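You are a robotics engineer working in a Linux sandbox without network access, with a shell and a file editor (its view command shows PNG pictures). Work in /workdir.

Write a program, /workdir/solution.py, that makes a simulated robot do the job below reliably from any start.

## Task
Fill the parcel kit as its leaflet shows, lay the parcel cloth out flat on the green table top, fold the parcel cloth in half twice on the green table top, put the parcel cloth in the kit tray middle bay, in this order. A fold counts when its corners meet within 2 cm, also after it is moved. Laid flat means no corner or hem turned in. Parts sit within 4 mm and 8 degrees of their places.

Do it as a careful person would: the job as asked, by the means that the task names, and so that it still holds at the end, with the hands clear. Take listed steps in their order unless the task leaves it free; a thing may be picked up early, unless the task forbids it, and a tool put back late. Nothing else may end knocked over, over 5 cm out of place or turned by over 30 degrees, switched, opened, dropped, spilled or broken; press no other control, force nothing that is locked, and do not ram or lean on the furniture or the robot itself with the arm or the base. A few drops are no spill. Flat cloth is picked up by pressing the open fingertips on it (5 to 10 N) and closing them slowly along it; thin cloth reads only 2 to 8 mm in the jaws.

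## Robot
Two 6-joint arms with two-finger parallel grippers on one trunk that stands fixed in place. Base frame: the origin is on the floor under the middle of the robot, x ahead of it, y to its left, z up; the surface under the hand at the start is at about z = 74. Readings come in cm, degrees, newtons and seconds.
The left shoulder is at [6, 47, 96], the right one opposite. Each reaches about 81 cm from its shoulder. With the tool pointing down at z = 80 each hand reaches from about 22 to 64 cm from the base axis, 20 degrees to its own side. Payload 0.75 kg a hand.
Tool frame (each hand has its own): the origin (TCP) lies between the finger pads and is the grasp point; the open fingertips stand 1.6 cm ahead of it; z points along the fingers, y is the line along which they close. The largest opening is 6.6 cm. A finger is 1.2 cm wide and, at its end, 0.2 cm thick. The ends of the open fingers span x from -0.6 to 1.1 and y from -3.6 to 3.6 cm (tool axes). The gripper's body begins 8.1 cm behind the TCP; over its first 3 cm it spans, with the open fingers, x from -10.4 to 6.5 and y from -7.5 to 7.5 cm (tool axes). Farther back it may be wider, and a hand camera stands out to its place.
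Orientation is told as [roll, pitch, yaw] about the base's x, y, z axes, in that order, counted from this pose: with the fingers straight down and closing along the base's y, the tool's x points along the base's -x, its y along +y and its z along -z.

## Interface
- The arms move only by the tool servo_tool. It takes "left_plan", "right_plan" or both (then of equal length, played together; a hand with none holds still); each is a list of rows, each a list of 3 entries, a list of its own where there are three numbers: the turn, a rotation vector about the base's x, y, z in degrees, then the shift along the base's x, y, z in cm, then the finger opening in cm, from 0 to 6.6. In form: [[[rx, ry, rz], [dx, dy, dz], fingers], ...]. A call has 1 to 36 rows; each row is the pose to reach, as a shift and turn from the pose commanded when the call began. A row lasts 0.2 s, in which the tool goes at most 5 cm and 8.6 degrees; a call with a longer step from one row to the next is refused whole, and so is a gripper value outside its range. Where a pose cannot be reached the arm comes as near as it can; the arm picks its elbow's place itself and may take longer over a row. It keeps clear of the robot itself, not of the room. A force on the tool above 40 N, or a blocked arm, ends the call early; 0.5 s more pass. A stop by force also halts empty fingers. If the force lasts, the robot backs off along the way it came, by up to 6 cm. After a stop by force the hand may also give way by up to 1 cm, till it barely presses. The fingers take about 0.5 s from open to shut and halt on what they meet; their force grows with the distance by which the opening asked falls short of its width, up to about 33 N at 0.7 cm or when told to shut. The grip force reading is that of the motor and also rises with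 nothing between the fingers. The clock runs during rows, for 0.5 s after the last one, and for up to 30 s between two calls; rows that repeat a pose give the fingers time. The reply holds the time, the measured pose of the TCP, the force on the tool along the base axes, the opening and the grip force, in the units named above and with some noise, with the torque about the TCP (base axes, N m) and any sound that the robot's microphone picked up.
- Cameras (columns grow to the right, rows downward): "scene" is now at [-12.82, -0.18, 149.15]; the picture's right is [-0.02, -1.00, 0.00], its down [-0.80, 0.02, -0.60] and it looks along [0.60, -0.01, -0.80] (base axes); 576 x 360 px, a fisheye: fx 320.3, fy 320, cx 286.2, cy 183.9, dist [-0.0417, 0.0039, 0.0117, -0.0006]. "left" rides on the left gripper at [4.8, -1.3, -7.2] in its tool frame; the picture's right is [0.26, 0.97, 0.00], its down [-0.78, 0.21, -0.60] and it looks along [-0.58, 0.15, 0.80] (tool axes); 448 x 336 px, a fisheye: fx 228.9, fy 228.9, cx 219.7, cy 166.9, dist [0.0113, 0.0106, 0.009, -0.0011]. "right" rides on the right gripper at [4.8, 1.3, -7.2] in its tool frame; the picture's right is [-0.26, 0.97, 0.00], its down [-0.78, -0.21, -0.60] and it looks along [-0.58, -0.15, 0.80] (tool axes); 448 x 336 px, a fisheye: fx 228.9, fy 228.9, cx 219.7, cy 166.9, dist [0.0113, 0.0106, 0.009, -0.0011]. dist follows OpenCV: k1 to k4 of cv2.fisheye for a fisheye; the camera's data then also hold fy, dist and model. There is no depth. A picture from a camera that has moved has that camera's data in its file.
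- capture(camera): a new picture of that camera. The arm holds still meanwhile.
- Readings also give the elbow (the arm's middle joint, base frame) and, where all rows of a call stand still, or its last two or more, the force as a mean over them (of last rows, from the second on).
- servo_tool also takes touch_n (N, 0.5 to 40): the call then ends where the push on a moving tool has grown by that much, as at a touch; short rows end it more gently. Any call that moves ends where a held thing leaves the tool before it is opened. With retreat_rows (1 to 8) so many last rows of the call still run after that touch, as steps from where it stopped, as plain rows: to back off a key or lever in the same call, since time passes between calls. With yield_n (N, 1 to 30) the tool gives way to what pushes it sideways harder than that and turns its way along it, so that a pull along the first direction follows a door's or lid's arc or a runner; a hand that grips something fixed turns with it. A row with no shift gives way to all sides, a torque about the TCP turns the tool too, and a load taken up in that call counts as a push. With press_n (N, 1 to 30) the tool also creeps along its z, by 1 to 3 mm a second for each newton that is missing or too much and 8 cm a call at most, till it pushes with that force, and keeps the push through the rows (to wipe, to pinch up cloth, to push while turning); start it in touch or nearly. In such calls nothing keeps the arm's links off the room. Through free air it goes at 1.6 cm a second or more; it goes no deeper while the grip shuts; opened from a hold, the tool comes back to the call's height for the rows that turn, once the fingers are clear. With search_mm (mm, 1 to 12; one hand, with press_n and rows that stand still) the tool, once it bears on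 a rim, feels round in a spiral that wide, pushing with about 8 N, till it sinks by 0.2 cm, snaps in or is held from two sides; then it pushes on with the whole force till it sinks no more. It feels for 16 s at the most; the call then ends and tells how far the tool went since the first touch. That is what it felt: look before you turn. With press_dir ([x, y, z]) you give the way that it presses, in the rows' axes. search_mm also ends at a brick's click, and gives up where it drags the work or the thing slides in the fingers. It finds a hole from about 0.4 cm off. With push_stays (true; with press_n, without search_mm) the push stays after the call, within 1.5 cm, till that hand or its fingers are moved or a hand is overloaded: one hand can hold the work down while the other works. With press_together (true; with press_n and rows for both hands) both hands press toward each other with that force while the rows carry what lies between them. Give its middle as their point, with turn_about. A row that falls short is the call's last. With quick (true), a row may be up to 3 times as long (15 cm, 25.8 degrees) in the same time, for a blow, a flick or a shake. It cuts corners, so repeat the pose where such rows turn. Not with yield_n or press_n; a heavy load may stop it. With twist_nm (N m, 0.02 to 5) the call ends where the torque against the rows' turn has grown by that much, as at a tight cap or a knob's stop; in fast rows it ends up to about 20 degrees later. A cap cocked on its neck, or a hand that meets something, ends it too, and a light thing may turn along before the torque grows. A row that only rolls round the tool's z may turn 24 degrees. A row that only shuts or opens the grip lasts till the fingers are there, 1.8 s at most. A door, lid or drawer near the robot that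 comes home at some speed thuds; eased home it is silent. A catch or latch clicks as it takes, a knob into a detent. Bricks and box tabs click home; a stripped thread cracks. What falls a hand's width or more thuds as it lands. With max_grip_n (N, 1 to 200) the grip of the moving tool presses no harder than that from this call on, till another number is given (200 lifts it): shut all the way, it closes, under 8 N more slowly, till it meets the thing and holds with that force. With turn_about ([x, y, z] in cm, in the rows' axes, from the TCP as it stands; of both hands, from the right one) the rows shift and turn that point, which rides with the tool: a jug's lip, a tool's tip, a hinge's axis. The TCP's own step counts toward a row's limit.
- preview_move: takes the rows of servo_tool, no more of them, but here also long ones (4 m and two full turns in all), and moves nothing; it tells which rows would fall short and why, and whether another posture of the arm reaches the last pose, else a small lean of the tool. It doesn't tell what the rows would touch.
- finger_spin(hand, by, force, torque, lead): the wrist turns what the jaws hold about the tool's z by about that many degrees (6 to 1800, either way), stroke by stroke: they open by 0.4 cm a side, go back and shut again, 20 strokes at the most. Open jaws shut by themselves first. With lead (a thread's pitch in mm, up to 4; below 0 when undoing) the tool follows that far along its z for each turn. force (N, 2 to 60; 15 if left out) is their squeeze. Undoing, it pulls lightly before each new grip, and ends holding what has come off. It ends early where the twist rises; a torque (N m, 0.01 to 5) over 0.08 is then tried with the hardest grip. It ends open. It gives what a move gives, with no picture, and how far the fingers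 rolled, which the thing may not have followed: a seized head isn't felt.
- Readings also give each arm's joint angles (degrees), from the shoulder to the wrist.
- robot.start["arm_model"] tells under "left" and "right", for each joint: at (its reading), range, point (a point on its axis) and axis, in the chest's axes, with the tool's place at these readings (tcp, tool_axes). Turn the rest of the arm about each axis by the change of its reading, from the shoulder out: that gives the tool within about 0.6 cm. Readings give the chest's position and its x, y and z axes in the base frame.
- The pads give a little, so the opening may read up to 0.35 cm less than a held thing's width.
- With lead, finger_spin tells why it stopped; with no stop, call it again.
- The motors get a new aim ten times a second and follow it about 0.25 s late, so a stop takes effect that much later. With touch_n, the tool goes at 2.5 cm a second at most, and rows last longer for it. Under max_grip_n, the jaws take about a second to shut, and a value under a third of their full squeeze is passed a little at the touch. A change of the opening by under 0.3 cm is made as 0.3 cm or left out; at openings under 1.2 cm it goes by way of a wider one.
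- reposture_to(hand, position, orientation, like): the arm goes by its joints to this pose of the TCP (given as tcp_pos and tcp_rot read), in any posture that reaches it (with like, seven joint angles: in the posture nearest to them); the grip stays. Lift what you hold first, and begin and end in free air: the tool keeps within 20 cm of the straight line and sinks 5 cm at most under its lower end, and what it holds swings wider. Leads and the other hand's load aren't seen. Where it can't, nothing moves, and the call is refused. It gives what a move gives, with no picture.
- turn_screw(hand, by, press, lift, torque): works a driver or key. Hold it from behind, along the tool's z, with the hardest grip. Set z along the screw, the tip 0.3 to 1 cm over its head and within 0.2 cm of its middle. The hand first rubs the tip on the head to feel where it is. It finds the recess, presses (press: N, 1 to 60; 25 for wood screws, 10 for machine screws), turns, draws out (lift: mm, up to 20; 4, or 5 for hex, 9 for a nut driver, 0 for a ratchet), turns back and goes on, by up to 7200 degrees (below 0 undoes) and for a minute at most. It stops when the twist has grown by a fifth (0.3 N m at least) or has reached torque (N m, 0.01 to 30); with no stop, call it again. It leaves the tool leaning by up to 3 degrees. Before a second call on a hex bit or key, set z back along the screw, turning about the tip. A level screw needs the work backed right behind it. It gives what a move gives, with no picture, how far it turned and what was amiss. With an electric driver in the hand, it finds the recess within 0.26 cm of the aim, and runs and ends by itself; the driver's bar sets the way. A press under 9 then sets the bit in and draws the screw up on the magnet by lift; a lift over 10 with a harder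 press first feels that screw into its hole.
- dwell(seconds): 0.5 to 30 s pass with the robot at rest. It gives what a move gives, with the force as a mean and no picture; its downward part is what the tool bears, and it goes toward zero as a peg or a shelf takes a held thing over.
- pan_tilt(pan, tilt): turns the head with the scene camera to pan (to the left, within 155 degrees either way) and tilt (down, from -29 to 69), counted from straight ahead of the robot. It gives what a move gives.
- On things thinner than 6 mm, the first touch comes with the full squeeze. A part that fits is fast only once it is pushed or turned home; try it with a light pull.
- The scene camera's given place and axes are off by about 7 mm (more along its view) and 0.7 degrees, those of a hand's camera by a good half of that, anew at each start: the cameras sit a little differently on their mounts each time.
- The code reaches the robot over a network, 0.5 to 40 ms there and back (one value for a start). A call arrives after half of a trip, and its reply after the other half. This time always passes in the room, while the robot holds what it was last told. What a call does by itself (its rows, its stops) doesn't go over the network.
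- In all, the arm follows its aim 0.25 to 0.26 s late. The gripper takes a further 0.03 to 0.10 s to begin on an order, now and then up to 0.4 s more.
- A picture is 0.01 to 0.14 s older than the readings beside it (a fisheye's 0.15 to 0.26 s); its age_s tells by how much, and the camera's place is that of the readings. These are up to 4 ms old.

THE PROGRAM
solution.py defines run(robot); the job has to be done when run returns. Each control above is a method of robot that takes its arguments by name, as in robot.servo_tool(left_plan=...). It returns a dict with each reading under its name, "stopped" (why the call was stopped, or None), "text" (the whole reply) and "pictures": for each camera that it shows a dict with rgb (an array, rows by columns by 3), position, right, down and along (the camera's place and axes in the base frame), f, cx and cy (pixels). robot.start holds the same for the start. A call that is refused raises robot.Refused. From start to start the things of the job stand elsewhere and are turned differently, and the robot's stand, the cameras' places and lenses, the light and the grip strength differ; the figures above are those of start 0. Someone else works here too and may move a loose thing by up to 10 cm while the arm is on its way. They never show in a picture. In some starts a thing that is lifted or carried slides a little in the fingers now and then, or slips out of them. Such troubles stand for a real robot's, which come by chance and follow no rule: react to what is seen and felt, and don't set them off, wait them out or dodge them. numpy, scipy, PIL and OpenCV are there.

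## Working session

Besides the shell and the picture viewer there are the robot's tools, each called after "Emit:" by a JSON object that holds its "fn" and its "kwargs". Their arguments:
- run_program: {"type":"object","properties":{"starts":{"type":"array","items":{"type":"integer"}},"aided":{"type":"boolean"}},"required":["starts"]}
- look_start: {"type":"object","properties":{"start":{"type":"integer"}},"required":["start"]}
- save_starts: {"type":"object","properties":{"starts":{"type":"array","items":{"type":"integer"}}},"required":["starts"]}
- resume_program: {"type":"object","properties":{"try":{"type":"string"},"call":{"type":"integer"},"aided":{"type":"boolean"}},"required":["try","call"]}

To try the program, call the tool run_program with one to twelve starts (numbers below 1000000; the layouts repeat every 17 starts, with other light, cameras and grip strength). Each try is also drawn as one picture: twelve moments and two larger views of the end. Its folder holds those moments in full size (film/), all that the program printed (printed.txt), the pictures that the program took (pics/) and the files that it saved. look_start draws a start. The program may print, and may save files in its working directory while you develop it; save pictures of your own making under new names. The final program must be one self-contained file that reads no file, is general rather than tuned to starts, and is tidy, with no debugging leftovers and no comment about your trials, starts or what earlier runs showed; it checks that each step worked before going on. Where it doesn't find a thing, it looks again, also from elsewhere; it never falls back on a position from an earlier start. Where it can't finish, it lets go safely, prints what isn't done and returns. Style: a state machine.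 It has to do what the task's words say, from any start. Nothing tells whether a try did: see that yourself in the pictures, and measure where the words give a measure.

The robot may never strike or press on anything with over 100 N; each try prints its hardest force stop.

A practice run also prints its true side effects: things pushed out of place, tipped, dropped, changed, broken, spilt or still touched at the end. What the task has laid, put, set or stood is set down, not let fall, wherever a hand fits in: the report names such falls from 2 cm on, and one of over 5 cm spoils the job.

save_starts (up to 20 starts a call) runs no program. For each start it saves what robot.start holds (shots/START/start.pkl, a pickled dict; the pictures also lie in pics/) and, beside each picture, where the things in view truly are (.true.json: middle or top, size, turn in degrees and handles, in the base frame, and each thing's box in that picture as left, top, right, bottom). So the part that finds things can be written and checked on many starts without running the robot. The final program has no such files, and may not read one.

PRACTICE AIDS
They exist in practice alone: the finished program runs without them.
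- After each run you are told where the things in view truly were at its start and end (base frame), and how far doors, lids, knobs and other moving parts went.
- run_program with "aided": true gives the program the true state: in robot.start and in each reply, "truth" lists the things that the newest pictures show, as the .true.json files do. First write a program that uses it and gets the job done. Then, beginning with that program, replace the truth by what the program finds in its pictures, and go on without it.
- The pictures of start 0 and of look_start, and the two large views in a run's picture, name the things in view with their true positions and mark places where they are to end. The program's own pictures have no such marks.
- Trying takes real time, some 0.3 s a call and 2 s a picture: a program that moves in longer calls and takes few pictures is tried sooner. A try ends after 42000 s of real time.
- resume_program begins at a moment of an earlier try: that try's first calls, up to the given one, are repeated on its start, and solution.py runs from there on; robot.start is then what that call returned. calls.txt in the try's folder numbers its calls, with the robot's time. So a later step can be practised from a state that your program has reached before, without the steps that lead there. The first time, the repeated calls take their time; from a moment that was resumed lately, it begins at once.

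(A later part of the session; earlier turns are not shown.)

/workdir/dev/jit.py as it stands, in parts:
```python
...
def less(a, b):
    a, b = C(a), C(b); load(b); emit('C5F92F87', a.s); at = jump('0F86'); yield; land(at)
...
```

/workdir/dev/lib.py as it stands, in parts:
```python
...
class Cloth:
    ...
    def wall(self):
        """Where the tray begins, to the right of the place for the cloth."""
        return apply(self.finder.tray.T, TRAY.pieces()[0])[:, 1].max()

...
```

```bash
cd /workdir/dev
cat t65.py | head -40; python3 t65.py 026 "111 112 114 115 116 117 120 121 122" | cut -c1-230; python3 t65.py 025 "99 100 101 102 103 104 106 107 108 109 110" | cut -c1-230; grep -h -E "\] (locate|ear )" ../runs/026_start1{11,14,15,16,17,20,21,22}/log.txt | cut -c1-150
```

```text
# fold 2: predictors of the flap's end
import sys,numpy as np,json,re
from t60 import rows
for s in sys.argv[2].split():
    d=f'/workdir/runs/{sys.argv[1]}_start{s}/'; R=rows(sys.argv[1],s); T={json.loads(l)[0]:json.loads(l) for l in open(d+'trace.txt')}
    k=min(i for i,r in enumerate(R) if r[0]=='before'); G={}
    for r in R[k:]: G.setdefault(r[0],r)
    L=open(d+'log.txt').read(); y=float(re.search(r'fold over way \(.*?\)\) (\S+)',L)[1])
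    B=G['before'][2]; na=max(n for n in T if n<=G['aim'][1]); A=np.array(T[na][1]); PL,PR=np.array(T[na][2])
    rel=max(n for n in T if n<G['folded'][1] and T[n][2][0][3]<1.2); C=np.array(T[rel][1]); QL,QR=np.array(T[rel][2]); W=G['looked'][2]
    print(s,'y %.1f len %.1f %.1f | aim L %.1f R %.1f z %.1f | D %.1f c0-y %.1f| rel d %.1f R-L %.1f slid %.1f | F3 %.1f F2-1 %.1f c1-c0 %.1f z3 %.1f z2 %.1f'%(y,B[0,1]-B[3,1],B[1,1]-B[2,1],PL[1]-y,PR[1]-y,PL[2]-74,A[0,1]-PL[1],A[0,1]-y,C[0,1]-QL[1],QR[1]-QL[1],C[0,1]-A[0,1],W[3,1]-W[0,1],W[2,1]-W[1,1],W[1,1]-W[0,1],W[3,2],W[2,2]), 'tilt x0-x3 %.1f'%(B[0,0]-B[3,0]), 'w %.2f %.2f'%(PL[3],PR[3]))
111 y 5.0 len 39.5 40.2 | aim L -4.4 R -4.0 z 5.4 | D 5.7 c0-y 1.3| rel d 3.9 R-L 0.4 slid 0.2 | F3 -1.8 F2-1 1.2 c1-c0 -1.3 z3 0.8 z2 1.7 tilt x0-x3 -1.0 w 0.30 0.30
99 y 5.0 len 41.8 41.6 | aim L -2.9 R -2.4 z 5.6 | D 6.4 c0-y 3.5| rel d 4.1 R-L 1.0 slid 0.1 | F3 0.5 F2-1 0.0 c1-c0 -0.2 z3 1.2 z2 1.6 tilt x0-x3 0.1 w 0.39 0.27
100 y 5.0 len 41.5 41.6 | aim L -2.8 R -2.6 z 5.5 | D 4.6 c0-y 1.7| rel d 2.7 R-L 0.2 slid 0.2 | F3 3.0 F2-1 0.4 c1-c0 0.5 z3 0.9 z2 1.7 tilt x0-x3 0.1 w 0.38 0.90
101 y 5.0 len 41.4 41.7 | aim L -3.1 R -2.6 z 5.6 | D 3.1 c0-y 0.0| rel d 3.2 R-L 0.8 slid -0.1 | F3 3.2 F2-1 2.1 c1-c0 0.5 z3 0.6 z2 0.5 tilt x0-x3 0.1 w 0.47 0.38
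102 y 7.3 len 41.5 41.6 | aim L -3.0 R -2.9 z 5.5 | D 6.0 c0-y 2.9| rel d 2.6 R-L 0.3 slid -0.4 | F3 0.4 F2-1 -1.4 c1-c0 0.5 z3 1.3 z2 0.6 tilt x0-x3 0.1 w 0.23 1.03
103 y 5.0 len 41.5 41.5 | aim L -3.3 R -2.1 z 5.8 | D 4.6 c0-y 1.3| rel d 3.6 R-L 1.8 slid 0.0 | F3 2.7 F2-1 0.2 c1-c0 0.1 z3 1.1 z2 0.5 tilt x0-x3 -0.2 w 0.26 0.24
104 y 5.0 len 41.7 41.4 | aim L -2.7 R -2.8 z 5.5 | D 4.2 c0-y 1.5| rel d 2.9 R-L -0.2 slid -0.0 | F3 0.9 F2-1 0.6 c1-c0 -0.6 z3 0.9 z2 1.5 tilt x0-x3 1.8 w 0.37 0.87
106 y 5.0 len 41.4 41.7 | aim L -2.9 R -2.7 z 5.5 | D 5.5 c0-y 2.6| rel d 3.4 R-L 0.2 slid 0.1 | F3 1.5 F2-1 0.2 c1-c0 0.5 z3 1.2 z2 1.1 tilt x0-x3 -0.2 w 0.32 0.40
107 y 5.0 len 41.6 41.1 | aim L -2.8 R -2.6 z 5.6 | D 6.0 c0-y 3.1| rel d 4.6 R-L 0.3 slid 1.4 | F3 0.2 F2-1 -0.8 c1-c0 -0.3 z3 1.2 z2 1.6 tilt x0-x3 -0.1 w 0.39 0.87
108 y 5.0 len 41.7 41.7 | aim L -3.3 R -2.8 z 5.6 | D 3.9 c0-y 0.6| rel d 3.2 R-L 0.7 slid -0.2 | F3 1.8 F2-1 -10.0 c1-c0 0.1 z3 1.7 z2 0.7 tilt x0-x3 0.0 w 0.23 0.36
109 y 5.0 len 41.5 41.5 | aim L -2.9 R -3.6 z 5.9 | D 3.6 c0-y 0.7| rel d 1.5 R-L -1.7 slid 0.5 | F3 2.4 F2-1 1.7 c1-c0 -0.1 z3 0.9 z2 1.1 tilt x0-x3 1.7 w 0.41 0.26
[479 970] locate left [29.13 -7.48] [0.44 0.88] 48 0.83 [30.02 -7.05]
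[479 970] locate right [43.16 -6.78] [-0.02 -1.58] 44 0.30 [44.75 -6.83]
[491 995] locate None [29.31  6.9 ] [0.16 0.01] 47 0.35 [29.32  6.74]
[491 995] ear 3.98 [3.18 3.94 0.  ]
[493 998] locate left [29.32  6.74] [-0.04 -0.05] 48 0.29 [29.27  6.79]
[452 906] locate left [28.35 -7.66] [0.43 0.31] 46 0.34 [28.66 -7.23]
[452 906] locate right [44.09 -7.22] [-0.21  0.21] 46 0.45 [43.87 -7.43]
[464 930] locate None [28.49  6.9 ] [-0.23 -0.36] 47 0.62 [28.13  7.14]
[464 930] ear 4.01 [2.89 3.98 0.  ]
[466 934] locate left [28.13  7.14] [0.56 0.  ] 48 0.40 [28.12  6.57]
[426 854] locate left [28.32 -6.94] [0.22 0.56] 46 0.30 [28.88 -6.72]
[426 854] locate right [43.16 -7.16] [ 0.17 -0.79] 44 0.12 [43.95 -6.99]
[466 927] locate None [28.45  6.9 ] [ 1.38 -1.37] 46 0.69 [27.07  5.53]
[466 927] ear 3.70 [3.53 3.67 0.  ]
[468 931] locate left [27.07  5.53] [ 0.14 -0.05] 46 0.50 [27.02  5.39]
[393 744] locate left [28.55 -6.46] [-0.33  0.34] 48 0.32 [28.89 -6.8 ]
[393 744] locate right [43.59 -6.86] [-0.15 -0.38] 45 0.06 [43.96 -7.02]
[405 764] locate None [28.92  6.9 ] [0.44 1.82] 46 0.59 [30.72  6.4 ]
[405 764] ear 4.01 [3.15 3.93 0.  ]
[407 768] locate left [30.72  6.4 ] [0.09 0.21] 46 0.34 [30.93  6.3 ]
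[447 890] locate left [28.96 -6.89] [0.18 0.21] 46 0.46 [29.17 -6.71]
[447 890] locate right [44.77 -6.93] [0.01 0.59] 46 0.29 [44.18 -6.93]
[475 942] locate None [28.91  6.9 ] [ 1.41 -0.39] 49 0.84 [28.52  5.49]
[475 942] ear 3.13 [2.96 3.14 0.  ]
[477 946] locate left [28.52  5.49] [-0.09 -0.01] 49 0.76 [28.51  5.58]
[430 850] locate left [28.52 -7.17] [0.08 0.4 ] 46 0.09 [28.92 -7.1 ]
[430 850] locate right [44.15 -6.82] [-0.38  0.01] 47 0.08 [44.14 -7.2 ]
[442 875] locate None [28.67  6.9 ] [ 0.67 -1.27] 48 1.07 [27.39  6.24]
[442 875] ear 3.74 [2.98 3.71 0.  ]
[444 878] locate left [27.39  6.24] [0.57 0.  ] 47 0.90 [27.38  5.68]
[379 761] locate left [28.83 -6.67] [0.17 0.03] 47 0.38 [28.85 -6.5 ]
[379 761] locate right [44.58 -6.87] [0.01 0.78] 47 0.15 [43.8  -6.86]
[391 782] locate None [28.74  6.9 ] [ 0.61 -1.63] 47 0.61 [27.11  6.28]
[391 782] ear 3.92 [3.26 3.94 0.  ]
[393 786] locate left [27.11  6.28] [ 0.05 -0.14] 48 0.87 [26.97  6.23]
[408 806] locate left [29.01 -7.01] [0.2 0.2] 47 0.57 [29.21 -6.82]
[408 806] locate right [43.99 -7.02] [ 0.03 -0.  ] 46 0.12 [43.99 -6.99]
[434 850] locate None [29.   6.9] [ 0.2  -0.07] 48 0.72 [28.94  6.7 ]
[434 850] ear 3.05 [2.82 3.06 0.  ]
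[436 854] locate left [28.94  6.7 ] [ 0.4 -0. ] 48 0.64 [28.93  6.29]Traceback (most recent call last):
  File "/workdir/dev/t65.py", line 10, in <module>
    rel=max(n for n in T if n<G['folded'][1] and T[n][2][0][3]<1.2); C=np.array(T[rel][1]); QL,QR=np.array(T[rel][2]); W=G['looked'][2]
                                                                                                                         ~^^^^^^^^^^
KeyError: 'looked'
Traceback (most recent call last):
  File "/workdir/dev/t65.py", line 10, in <module>
    rel=max(n for n in T if n<G['folded'][1] and T[n][2][0][3]<1.2); C=np.array(T[rel][1]); QL,QR=np.array(T[rel][2]); W=G['looked'][2]
  File "/workdir/dev/t65.py", line 10, in <genexpr>
    rel=max(n for n in T if n<G['folded'][1] and T[n][2][0][3]<1.2); C=np.array(T[rel][1]); QL,QR=np.array(T[rel][2]); W=G['looked'][2]
                              ~^^^^^^^^^^
KeyError: 'folded'
```

```bash
cd /workdir; wc -l src/*.py; ls runs | tail -15
```

```text
## 29 Dec 01:45: 016 fold: hem between hands rolled back, leading finger in a loop dragged cloth. Building own offline cloth sim (dev/jit.py, dev/sim.py) to screen strategies.
## 29 Dec 03:00 model: one layer crease-lift best (0.4-0.8); two layers crease-lift long order 3.4-8.5, short order 2.8-7 (1.1-2.4 with bias); flipped infeasible. Plan: kit robust, spread robust, fold 1 crease-lift, fold 2 variants on real runs.
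## 29 Dec 03:15 ideas: undo on a stack slips at the wrong interface (only top layer flattens); undo on bare floor should work. Candidates: (a) edge grip by flex-and-flip (inner finger pins, outer abuts and rises), (b) tip-aiming with right chirality, ridge left, (c) crease-lift with bias. Run 017 = primitive study.
## 29 Dec 03:35 launching run 017 (dev/e8.py, starts 63-74)
## run 017 done: spreading failed in 8/12 (5 rounds); 68,69,71,72 folded
## 29 Dec 04:45 analysis of 017: stretch stopped early (absolute lag test); pair bonuses outweighed cleanliness -> diagonal traps; fetch ruins open cloth; narrow spans 'cannot carry'; tail tucks (trailing path slack at touchdown -> front-load drag).
Flipped abut fold 2: top layer's ear stands 2-3 cm and falls OUTWARD on release (aim short by ~3.5), bottom layer loops (loses 1-2 + 1.26). Lift the end where the BOTTOM layer protrudes (right end, tips near, usual face). Never print TEXT log lines.
## 29 Dec 04:50: sequential experiments from 017_start71 ck 241 (dev/e9.py, variants popped from dev/queue.json): flipped fold 2 (short aim, wipe), crease-lift fold 2 (1/2 hands), stow by abut pinch on the closed edge with heel at touchdown.
018: flip w=4.6 (extra 1.0) + wipe -> 1.4 cm. stow end (w5.5) -> 6 cm
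019: fold again 1.6 (3d 2.0); stow abut along diagonal w4.8: lower layers loop, 2.0 (3d 3.1); wipe in bay drags packet. Next: pinch ACROSS the diagonal
020: fold 1.6 (3d 1.7) w/ wipe 5.0; stow ACROSS diagonal (d3.8, w6.4): 3 layers stay within 1.3, bottom layer slipped out of the jaws while hanging.
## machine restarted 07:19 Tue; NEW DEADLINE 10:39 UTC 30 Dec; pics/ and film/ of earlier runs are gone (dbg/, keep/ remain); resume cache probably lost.
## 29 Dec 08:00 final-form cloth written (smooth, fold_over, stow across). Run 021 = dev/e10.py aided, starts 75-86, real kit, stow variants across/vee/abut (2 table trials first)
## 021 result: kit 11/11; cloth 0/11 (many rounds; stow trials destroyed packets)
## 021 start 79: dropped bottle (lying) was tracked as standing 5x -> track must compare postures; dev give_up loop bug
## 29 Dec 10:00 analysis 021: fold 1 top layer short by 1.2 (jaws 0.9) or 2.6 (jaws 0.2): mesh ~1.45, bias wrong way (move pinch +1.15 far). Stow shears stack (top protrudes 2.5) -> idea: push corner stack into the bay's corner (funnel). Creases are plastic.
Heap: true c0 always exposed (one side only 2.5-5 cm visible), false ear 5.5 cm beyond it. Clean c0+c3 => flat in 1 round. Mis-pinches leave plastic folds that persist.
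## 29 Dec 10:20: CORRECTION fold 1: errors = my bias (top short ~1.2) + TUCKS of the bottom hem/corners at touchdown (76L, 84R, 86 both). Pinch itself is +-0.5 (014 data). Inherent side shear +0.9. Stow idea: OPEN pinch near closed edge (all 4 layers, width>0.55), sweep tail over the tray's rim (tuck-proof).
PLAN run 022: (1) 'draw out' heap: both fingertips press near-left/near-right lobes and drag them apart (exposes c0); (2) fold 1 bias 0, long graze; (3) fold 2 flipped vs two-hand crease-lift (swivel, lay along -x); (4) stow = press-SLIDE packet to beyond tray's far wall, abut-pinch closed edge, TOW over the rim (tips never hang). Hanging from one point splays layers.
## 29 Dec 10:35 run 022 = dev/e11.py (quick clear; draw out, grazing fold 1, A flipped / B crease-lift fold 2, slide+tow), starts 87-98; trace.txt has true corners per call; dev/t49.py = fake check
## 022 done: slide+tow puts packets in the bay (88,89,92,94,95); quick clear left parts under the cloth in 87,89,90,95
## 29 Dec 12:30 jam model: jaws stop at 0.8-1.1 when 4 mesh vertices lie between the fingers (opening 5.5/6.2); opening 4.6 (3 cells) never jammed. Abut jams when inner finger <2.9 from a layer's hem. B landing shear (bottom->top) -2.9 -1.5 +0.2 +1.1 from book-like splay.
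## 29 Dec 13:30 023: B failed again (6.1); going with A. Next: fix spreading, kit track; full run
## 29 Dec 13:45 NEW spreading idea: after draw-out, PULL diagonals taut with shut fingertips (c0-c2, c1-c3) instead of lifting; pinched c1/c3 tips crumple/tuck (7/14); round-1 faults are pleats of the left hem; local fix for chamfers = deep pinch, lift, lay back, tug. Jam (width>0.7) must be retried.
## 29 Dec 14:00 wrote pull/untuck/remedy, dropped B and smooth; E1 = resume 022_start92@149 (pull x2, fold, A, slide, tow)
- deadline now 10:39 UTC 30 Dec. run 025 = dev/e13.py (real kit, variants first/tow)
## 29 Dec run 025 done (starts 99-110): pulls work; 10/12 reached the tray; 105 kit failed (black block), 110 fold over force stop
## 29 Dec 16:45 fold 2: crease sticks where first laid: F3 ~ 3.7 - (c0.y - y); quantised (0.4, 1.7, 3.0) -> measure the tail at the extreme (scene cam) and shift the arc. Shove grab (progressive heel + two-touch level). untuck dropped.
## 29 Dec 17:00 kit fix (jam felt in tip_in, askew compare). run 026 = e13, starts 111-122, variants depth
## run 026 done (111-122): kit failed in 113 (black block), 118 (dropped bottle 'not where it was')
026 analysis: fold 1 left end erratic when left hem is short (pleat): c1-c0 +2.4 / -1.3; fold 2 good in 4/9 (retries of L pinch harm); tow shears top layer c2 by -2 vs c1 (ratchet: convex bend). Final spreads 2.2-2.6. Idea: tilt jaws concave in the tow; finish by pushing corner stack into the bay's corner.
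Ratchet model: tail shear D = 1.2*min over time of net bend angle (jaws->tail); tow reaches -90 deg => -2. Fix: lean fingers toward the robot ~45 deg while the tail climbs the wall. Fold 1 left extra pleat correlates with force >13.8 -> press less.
   327 src/a_base.py
   565 src/b_vision.py
    58 src/c_calib.py
   318 src/d_rig.py
   278 src/e_find.py
   160 src/e_outline.py
   560 src/f_kit.py
   366 src/g_cloth.py
   581 src/h_cloth.py
   167 src/z_job.py
  3380 total
025_start109
025_start110
025_start99
026_start111
026_start112
026_start113
026_start114
026_start115
026_start116
026_start117
026_start118
026_start119
026_start120
026_start121
026_start122
```

```bash
cd /workdir; cat src/g_cloth.py
```

```text
# ---------------------------------------------------------------- handling cloth

PLY = 0.1
LEANS = np.array([np.zeros(3)] + [angle * axis for angle in (12, 24, 36, 48) for axis in ring(12)])
LEANED = np.array([rot(lean) for lean in LEANS])


def trailing(end, away, length, drag, slack=0.0):
    """Stops that lay hanging cloth down so that it trails from just short of end in the direction away.

    It hangs taut all the way, so its tail is dragged a little; any slack is piled up halfway along.
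    """
    laid, dragged, piled = np.array([[-0.12, 0.04, 0.16, 0.33, 0.55, 0.78, 0.92], [0, 0.25, 0.6, 0.7, 0.8, 0.9, 0.97],
                                     [1, 1, 1, 1, 0, 0, 0]])[..., None]
    length -= slack
    return (end + (length * (1 - laid.clip(0)) ** 1.7 + drag * (1 - dragged)) * away
            + (length * (1 - laid) + slack * piled + 0.7) * Z)


def grazing(tips, length, run):
    """Stops that sweep hanging cloth ahead over the table, from so far before the place for its tips, and then lay it down."""
    ahead = np.r_[-run, 2.5 - run, np.array([0.11, 0.47, 0.77, 0.93, 1]) * (length + 0.5)]
    heights = np.r_[length + 5.2, length + 2.8, np.array([0.84, 0.6, 0.3, 0.1, 0]) * length + 0.7]
    return tips + ahead[:, None] * X + heights[:, None] * Z


def upright_yaw(T):
    return heading(swing(T[:3, 2], -Z) @ T[:3, 1]) - 90


def contact(T):
    """The point of the shut fingertips that bears on the table at this pose, in the tool's axes."""
    return PAD - 0.85 * np.clip(T[..., 2, :1] / 0.2, -1, 1) * X


class Grab:
    """A pinch: the open fingertips stand about a point, and close along a heading, give or take the slack.

    The cloth is then taken through the stops, with the hand's spins about the vertical; a stop is a
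    place for the fingertips in the air, or another grab on the table.
    """

    def __init__(self, point, closing, opening, slack=0):
        self.point, self.closing, self.opening, self.slack = point, closing, opening, slack
        self.draw, self.stops, self.spins = np.zeros(3), (), ()
        self.widths = (0.12, OPEN)

    def attitudes(self, yaw):
        """The orientations of the tool that serve at this yaw, and their costs."""
        pitches = np.arange(-48, 49, 4)
        return tool(yaw, pitches), (pitches / 28) ** 2

    def shutting(self, T, share):
        """The tool's pose when the fingers have shut by this share, if it stood at T with them open."""
        return T

    def opening_out(self, T, share):
        """The tool's pose when the fingers have opened by this share, if it stood at T with them shut."""
        return shifted(T, -0.9 * share * self.draw)

    def vary(self, width):
        """Changes the grab after it has ended at a wrong width; tells how far that moves the shut fingers."""
        self.opening = min(self.opening + 0.4, OPEN)
        return np.zeros(3)

    @classmethod
    def skid(cls, points, closings, opening, slack=0):
        """A grab that is not shut, but slides on the table through these points."""
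        grab, *stops = (cls(point, closing, opening, slack=slack) for point, closing in zip(points, closings))
        grab.stops, grab.spins = stops, np.array(closings[1:]) - closings[0]
        return grab


class Touch(Grab):
    """Fingertips that only bear on a point, so that the hand may lean any way."""

    def attitudes(self, yaw):
        return LEANED @ tool(yaw), (norm(LEANS) / 30) ** 2


class Ear:
    """A corner whose edges run along and across."""

    def __init__(self, tip, along, across):
        self.tip, self.axes = tip, np.array([along, across])


class Shove(Grab):
    """A pinch at an edge: the outer finger sets out so far inside an ear's edges, and shoves it to the inner one.

    That one stands still, higher by the thickness of the cloth under it; the hand moves on by its draw.
    """

    def __init__(self, ear, margins, opening, thickness, widths=(0.12, OPEN)):
        self.along, self.across = ear.axes
        super().__init__(ear.tip + margins @ ear.axes + opening / 2 * self.along, heading(self.along), opening)
        self.draw, self.thickness, self.widths = opening / 2 * self.along, thickness, widths

    def heel(self, slope):
        return rot(np.degrees(slope) * np.cross(self.along, Z))

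    def attitudes(self, yaw):
        R, costs = super().attitudes(yaw)
        return self.heel(self.thickness / self.opening) @ R, costs

    def fingertip(self, T, opening):
        """Where the outer fingertip bears; for an opening below zero, the inner one."""
        return apply(T, contact(T) - opening / 2 * np.sign(T[:3, 1] @ self.along) * Y)

    def rocked(self, T, opening, slope, place):
        """The pose that is steeper than T by this slope, and has that fingertip at this place."""
        return pose(place, self.heel(slope)) @ shifted(T, -self.fingertip(T, opening))

    def shutting(self, T, share):
        opening = max(self.opening * (1 - share), 2 * self.thickness)
        slope = min(self.thickness * np.interp(share, (0, 0.6), (0.9, 1.35)) / opening, 0.24)
        return self.rocked(T, opening, slope - self.thickness / self.opening,
                           self.fingertip(T, self.opening) + (self.opening - opening) * self.along)

    def vary(self, width):
        wider, shift = (-0.5, -0.5 * self.along) if width > self.widths[1] else (0.3, 0.6 * self.across)
        self.opening = min(self.opening + wider, OPEN)
        self.draw = self.opening / 2 * self.along
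        return shift


class Hands:
    """Pinches cloth with one hand or both, carries it and lays it down."""

    def __init__(self, rig, cloth):
        self.rig, self.cloth = rig, cloth

    @property
    def holding(self):
        return [arm for arm in self.rig.arms if arm.grip == 0 and not arm.load and arm.width > 0.07]

    # ------------------------------------------------------------ planning

    def stances(self, arm, stop, yaw):
        """Poses and costs at a stop, for a hand that comes with about this yaw."""
        if isinstance(stop, Grab):
            _, poses, costs = zip(*self.footings(arm, stop, yaw + wrap(stop.closing + 90 - yaw, 180)))
            return np.concatenate(poses), np.concatenate(costs)
        R = LEANED @ tool(yaw)
        poses = pose(stop - R @ PAD, R)
        return poses, (norm(LEANS) / 30) ** 2 + self.rig.effort(arm, poses, poses, 1.5, [self.cloth])

    def footings(self, arm, grab, yaw):
        """For each yaw about this one: that yaw, and poses and costs for the shut fingers."""
        for off in range(-grab.slack, grab.slack + 1, 15):
            R, costs = grab.attitudes(yaw + off)
            poses = pose(grab.point, R) @ pose(-contact(R))
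            poses[:, 2, 3] += grab.point[2] - lowest_tip(poses, grab.opening)
            efforts = self.rig.effort(arm, poses, shifted(poses, 5 * Z), grab.opening, [self.cloth])
            if grab.draw.any():
                poses = shifted(poses, grab.draw)
                efforts = np.maximum(efforts, self.rig.effort(arm, poses, poses, 1.5, [self.cloth]))
            yield yaw + off, poses, costs + (off / 25) ** 2 + efforts

    def pinches(self, arm, grab):
        return [entry for flip in (-90, 90) for entry in self.footings(arm, grab, grab.closing + flip)
                if np.isfinite(entry[2]).any()]

    def ease(self, arm, grab):
        return min((costs.min() for _, _, costs in self.pinches(arm, grab)), default=np.inf)

    def courses(self, arm, grab):
        """For each yaw at which the hand can pinch: the poses and costs at the pinch and at each stop."""
        for yaw, poses, costs in self.pinches(arm, grab):
            course = [(poses, costs)]
            for stop, spin in zip(grab.stops, grab.spins):
                course.append(self.stances(arm, stop, yaw + spin))
                if not np.isfinite(course[-1][1]).any():
                    break
            else:
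                yield course

    def together(self, choices, before):
        """The cheapest cost and poses, one of each hand's choices, that keep the hands apart."""
        ranked = []
        for arm, (poses, costs) in choices.items():
            if before:
                jumps = np.abs(arm.ik(poses)[0] - arm.ik(before[arm])[0]).max(1)
                costs = np.where(jumps < 150, costs + norm(poses[:, :3, 2] - before[arm][:3, 2]), np.inf)
            best = np.argsort(costs)[:min(28, np.isfinite(costs).sum())]
            centres, radii = arm.balls(poses[best], 2.5)
            ranked.append([(costs[k], poses[k], (own, radii)) for k, own in zip(best, centres)])
        for entries in sorted(itertools.product(*ranked), key=lambda entries: sum(e[0] for e in entries)):
            if len(entries) == 1 or apart(entries[0][2], entries[1][2]) > 2.0:
                return sum(e[0] for e in entries), {arm: e[1] for arm, e in zip(choices, entries)}
        return np.inf, None

    def plan(self, grabs):
        """The cost, and the hands' poses at the pinch and at each stop."""
        def least(courses):
            return sum(costs.min() * (0.2 if k else 1) for course in courses for k, (_, costs) in enumerate(course))

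        best = (np.inf, None)
        options = itertools.product(*(list(self.courses(arm, grab)) for arm, grab in grabs.items()))
        for courses in sorted(options, key=least)[:25]:
            total, plan = 0, []
            for choices in zip(*courses):
                if max(total, least(courses)) < best[0]:
                    cost, poses = self.together(dict(zip(grabs, choices)), plan and plan[-1])
                    total += cost * (0.2 if plan else 1)
                    plan.append(poses)
            if len(plan) == len(courses[0]) and total < best[0]:
                best = (total, plan)
        return best

    def onward(self, stops):
        """The poses that take the hands on through these stops; None if there are none."""
        plan = [{arm: arm.tcp for arm in stops}]
        for own in zip(*stops.values()):
            choices = {arm: self.stances(arm, stop, upright_yaw(arm.tcp)) for arm, stop in zip(stops, own)}
            plan.append(self.together(choices, plan[-1])[1])
            if not plan[-1]:
                return None
        return plan[1:]

    # ------------------------------------------------------------ moving

    def staging(self, arm, T, away):
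        """A pose in free air, farther from the other hand, from which the tool glides to T."""
        poses = np.array([shifted(T, 1.5 * away + back * unit(arm.shoulder - pos(T)) + up * Z)
                          for back, up in ((5, 3), (5, 8), (2.5, 8), (0, 8))] + [T])
        ways = np.array([shifted(T, share * (pos(poses) - pos(T))) for share in (1, 0.7, 0.4)])
        gaps = self.rig.clearance(arm, ways.reshape(-1, 4, 4), alone=True).reshape(3, -1) + [[0], [0.5], [1]]
        return poses[np.where(arm.ik(poses)[1] > 0, np.minimum(gaps.min(0), 2.0), -np.inf).argmax()]

    def hover(self, poses, openings):
        """Brings the hands over these poses, and parks a hand that has none."""
        for arm, opening in openings.items():
            arm.grip = opening
        above = {arm: shifted(T, 5 * Z) for arm, T in poses.items()}
        goals = {arm: arm.park for arm in self.rig.arms if norm(pos(arm.tcp) - pos(arm.park)) > 3} | above
        crowded = len(above) == 2 and apart(*(arm.balls(T, OPEN) for arm, T in above.items())) < 7
        if crowded:
            middle = np.mean([pos(T) for T in above.values()], 0)
            goals = {arm: self.staging(arm, T, unit(pos(T) - middle)) for arm, T in above.items()}
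        self.rig.go_all(goals)
        if crowded:
            self.rig.glide({arm: [T] for arm, T in above.items()})

    def press(self, poses, force):
        """Presses the fingertips down at these poses; gives the poses at which they bear."""
        def push(poses):
            self.rig.must({arm: np.array([arm.pressing(arm.ik(T)[0], share * force) for share in (0, 0.4, 0.8, 1)])
                           for arm, T in poses.items()}, free=False, cloth="pressed")

        self.rig.glide({arm: [shifted(T, 0.3 * Z)] for arm, T in poses.items()}, 0.6, free=False, cloth="held")
        push(poses)
        gaps = {arm: arm.tcp[2, 3] - T[2, 3] for arm, T in poses.items()}
        others = {arm: shifted(poses[arm], (gap - 0.1 * (gap > 0)) * Z) for arm, gap in gaps.items() if abs(gap - 0.05) > 0.25}
        if others:
            push(others)
        log('pressed', [(pos(a.tcp) - pos(T), a.force, a.tcp[2, 1] * 57, a.tcp[2, 0] * 57) for a, T in poses.items()])  # DBG
        return poses | others

    def stroke(self, poses, ways, openings, force):
        """Presses the fingertips down and takes them along their ways, while they slowly go to these openings."""
        poses = self.press(poses, force)
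        rows = int(max(abs(openings[arm] - arm.width) for arm in poses) / 0.35) + 1
        paths = {arm: np.array([arm.pressing(arm.ik(ways[arm](T, share))[0], force)
                                for share in np.linspace(0, 1, rows + 1)[1:]]) for arm, T in poses.items()}
        self.rig.must(paths, free=False, openings=openings, cloth="pressed", max_grip_n=200)
        log('stroked', [(pos(a.tcp) - pos(ways[a](T, 1)), a.force, a.width) for a, T in poses.items()])  # DBG

    def level(self, shoves, poses):
        """Feels for the table with the outer fingers and for the cloth with the inner ones; gives the poses at which both bear."""
        felt = {arm: [] for arm in poses}
        for side in (1, -1):
            openings = {arm: side * arm.width for arm in poses}
            self.press({arm: shoves[arm].rocked(T, openings[arm], 0.09 * side, shoves[arm].fingertip(T, openings[arm]))
                        for arm, T in poses.items()}, 5)
            for arm, T in poses.items():
                felt[arm].append((shoves[arm].fingertip(arm.tcp, openings[arm]) - shoves[arm].fingertip(T, openings[arm]))[2])
        log('level', [(a.name, shoves[a].thickness, 'table', felt[a][0], 'rise', shoves[a].thickness + felt[a][1] - felt[a][0]) for a in poses])  # DBG
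        return {arm: shoves[arm].rocked(poses[arm], arm.width, np.clip(inner - outer, -0.25, 0.25) / arm.width,
                                        shoves[arm].fingertip(poses[arm], arm.width) + outer * Z)
                for arm, (outer, inner) in felt.items()}

    def drag(self, plan, force):
        """Presses the fingertips on the cloth at the plan's first poses, and slides it along through the others."""
        self.press(plan[0], force)
        for before, poses in zip(plan, plan[1:]):
            self.rig.glide({arm: [shifted(T, (arm.tcp - before[arm])[2, 3] * Z)] for arm, T in poses.items()},
                           1.8, force, free=False, cloth="pressed")
            log('dragged', [(pos(a.tcp) - pos(T), a.force, np.degrees(np.arccos(-T[2, 2]))) for a, T in poses.items()])  # DBG
        self.lift(plan[0], 7)

    def lift(self, arms, height):
        """Raises the fingertips to this height, whether or not the pleats stay in them."""
        self.rig.glide({arm: [shifted(arm.tcp, (TABLE + height - lowest_tip(arm.tcp)) * Z)] for arm in arms},
                       0.9, free=False, cloth="held")

    def take(self, grabs, poses):
        """Pinches until each hand holds cloth as thick as its grab is to catch."""
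        for attempt in range(4):
            starts = {arm: shifted(T, -grabs[arm].draw) for arm, T in poses.items()}
            self.rig.glide({arm: [shifted(T, Z)] for arm, T in starts.items()})
            if all(isinstance(grab, Shove) for grab in grabs.values()):
                starts = self.level(grabs, starts)
            self.stroke(starts, {arm: grabs[arm].shutting for arm in poses}, dict.fromkeys(poses, 0), 9 + attempt)
            self.lift(poses, 2.0)
            log('lifted', attempt, [(a.name, grabs[a].opening, a.width) for a in poses]); dbg.shots(self, 'pinched')  # DBG
            poses = {arm: T for arm, T in poses.items() if arm.width < 0.07
                     or attempt < 2 and not grabs[arm].widths[0] <= arm.width <= grabs[arm].widths[1]}
            if not poses:
                return
            widths = {arm: arm.width for arm in poses}
            if any(grabs[arm].draw.any() for arm in poses):
                self.undo(grabs, poses)
            poses = {arm: shifted(T, grabs[arm].vary(widths[arm])) for arm, T in poses.items()}
            self.rig.fingers({arm: grabs[arm].opening for arm in poses})
        raise Retry("a pinch caught no cloth")

    def carry(self, plan, step=2.0, free=False):
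        if not plan:
            raise Retry("the hands cannot carry the cloth that way")
        self.rig.glide({arm: [poses[arm] for poses in plan] for arm in plan[0]}, step, free=free, cloth="held")
        if len(self.holding) < len(plan[0]):
            raise Retry("the cloth has left the fingers")

    def stretch(self, poses):
        """Draws the hands apart along y until the cloth holds them back; tells how far apart they are then."""
        (left, right), lags = self.rig.arms, []
        for _ in range(22):
            poses = {left: shifted(poses[left], 0.8 * Y), right: shifted(poses[right], -0.8 * Y)}
            self.carry([poses], 1.0)
            span = norm(apply(left.tcp, PAD) - apply(right.tcp, PAD))
            lags.append((poses[left] - poses[right] - left.tcp + right.tcp)[1, 3])
            if lags[-1] > min(lags) + 0.8 or span > 41:
                break
        log('stretch', span, lags)  # DBG
        return span

    def undo(self, grabs, poses):
        """Opens the fingers while they press, which smooths the cloth between them."""
        self.stroke(poses, {arm: grabs[arm].opening_out for arm in poses}, {arm: grabs[arm].opening for arm in poses}, 6)
        self.lift(poses, 1.8)

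    def lay(self, grabs, plan):
        """Carries the cloth along the plan, undoes the pinches at its end, and draws the hands back."""
        self.carry(plan and plan[:-1] + [{arm: shifted(T, up * Z) for arm, T in plan[-1].items()} for up in (2.4, 0.9)], 1.7)
        dbg.shots(self, 'landing')  # DBG
        self.undo(grabs, plan[-1])
        self.rig.glide({arm: [shifted(arm.tcp, 7 * Z)] for arm in grabs})

    def loosen(self, arms, opening, move, way_out):
        """Opens the fingers a little while the hands make a small move, and draws them out of the cloth."""
        self.rig.glide({arm: [shifted(arm.tcp, move)] for arm in arms}, norm(move) / 4, free=False, cloth="held",
                       openings=dict.fromkeys(arms, opening))
        self.rig.glide({arm: [shifted(arm.tcp, way_out + onward) for onward in (0, 6 * Z + 2 * unit(arm.shoulder - pos(arm.tcp)))]
                        for arm in arms}, 1.2, free=False, cloth="held")

    def wipe(self, arm, shove, T):
        """Smooths an ear outward: the inner finger pins the cloth while the other sweeps over it."""
        self.rig.glide({arm: [shifted(T, 3.5 * Z)]}, 1.5, openings={arm: 0.9})
        self.stroke({arm: T}, {arm: shove.opening_out}, {arm: OPEN}, 5)
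        self.lift([arm], 8)

    def release(self, arms):
        self.rig.fingers({arm: 4.0 for arm in arms}, step=1.5)
        self.rig.glide({arm: [shifted(arm.tcp, 2 * Z), shifted(arm.tcp, 9 * Z)] for arm in arms}, 1.8)
```

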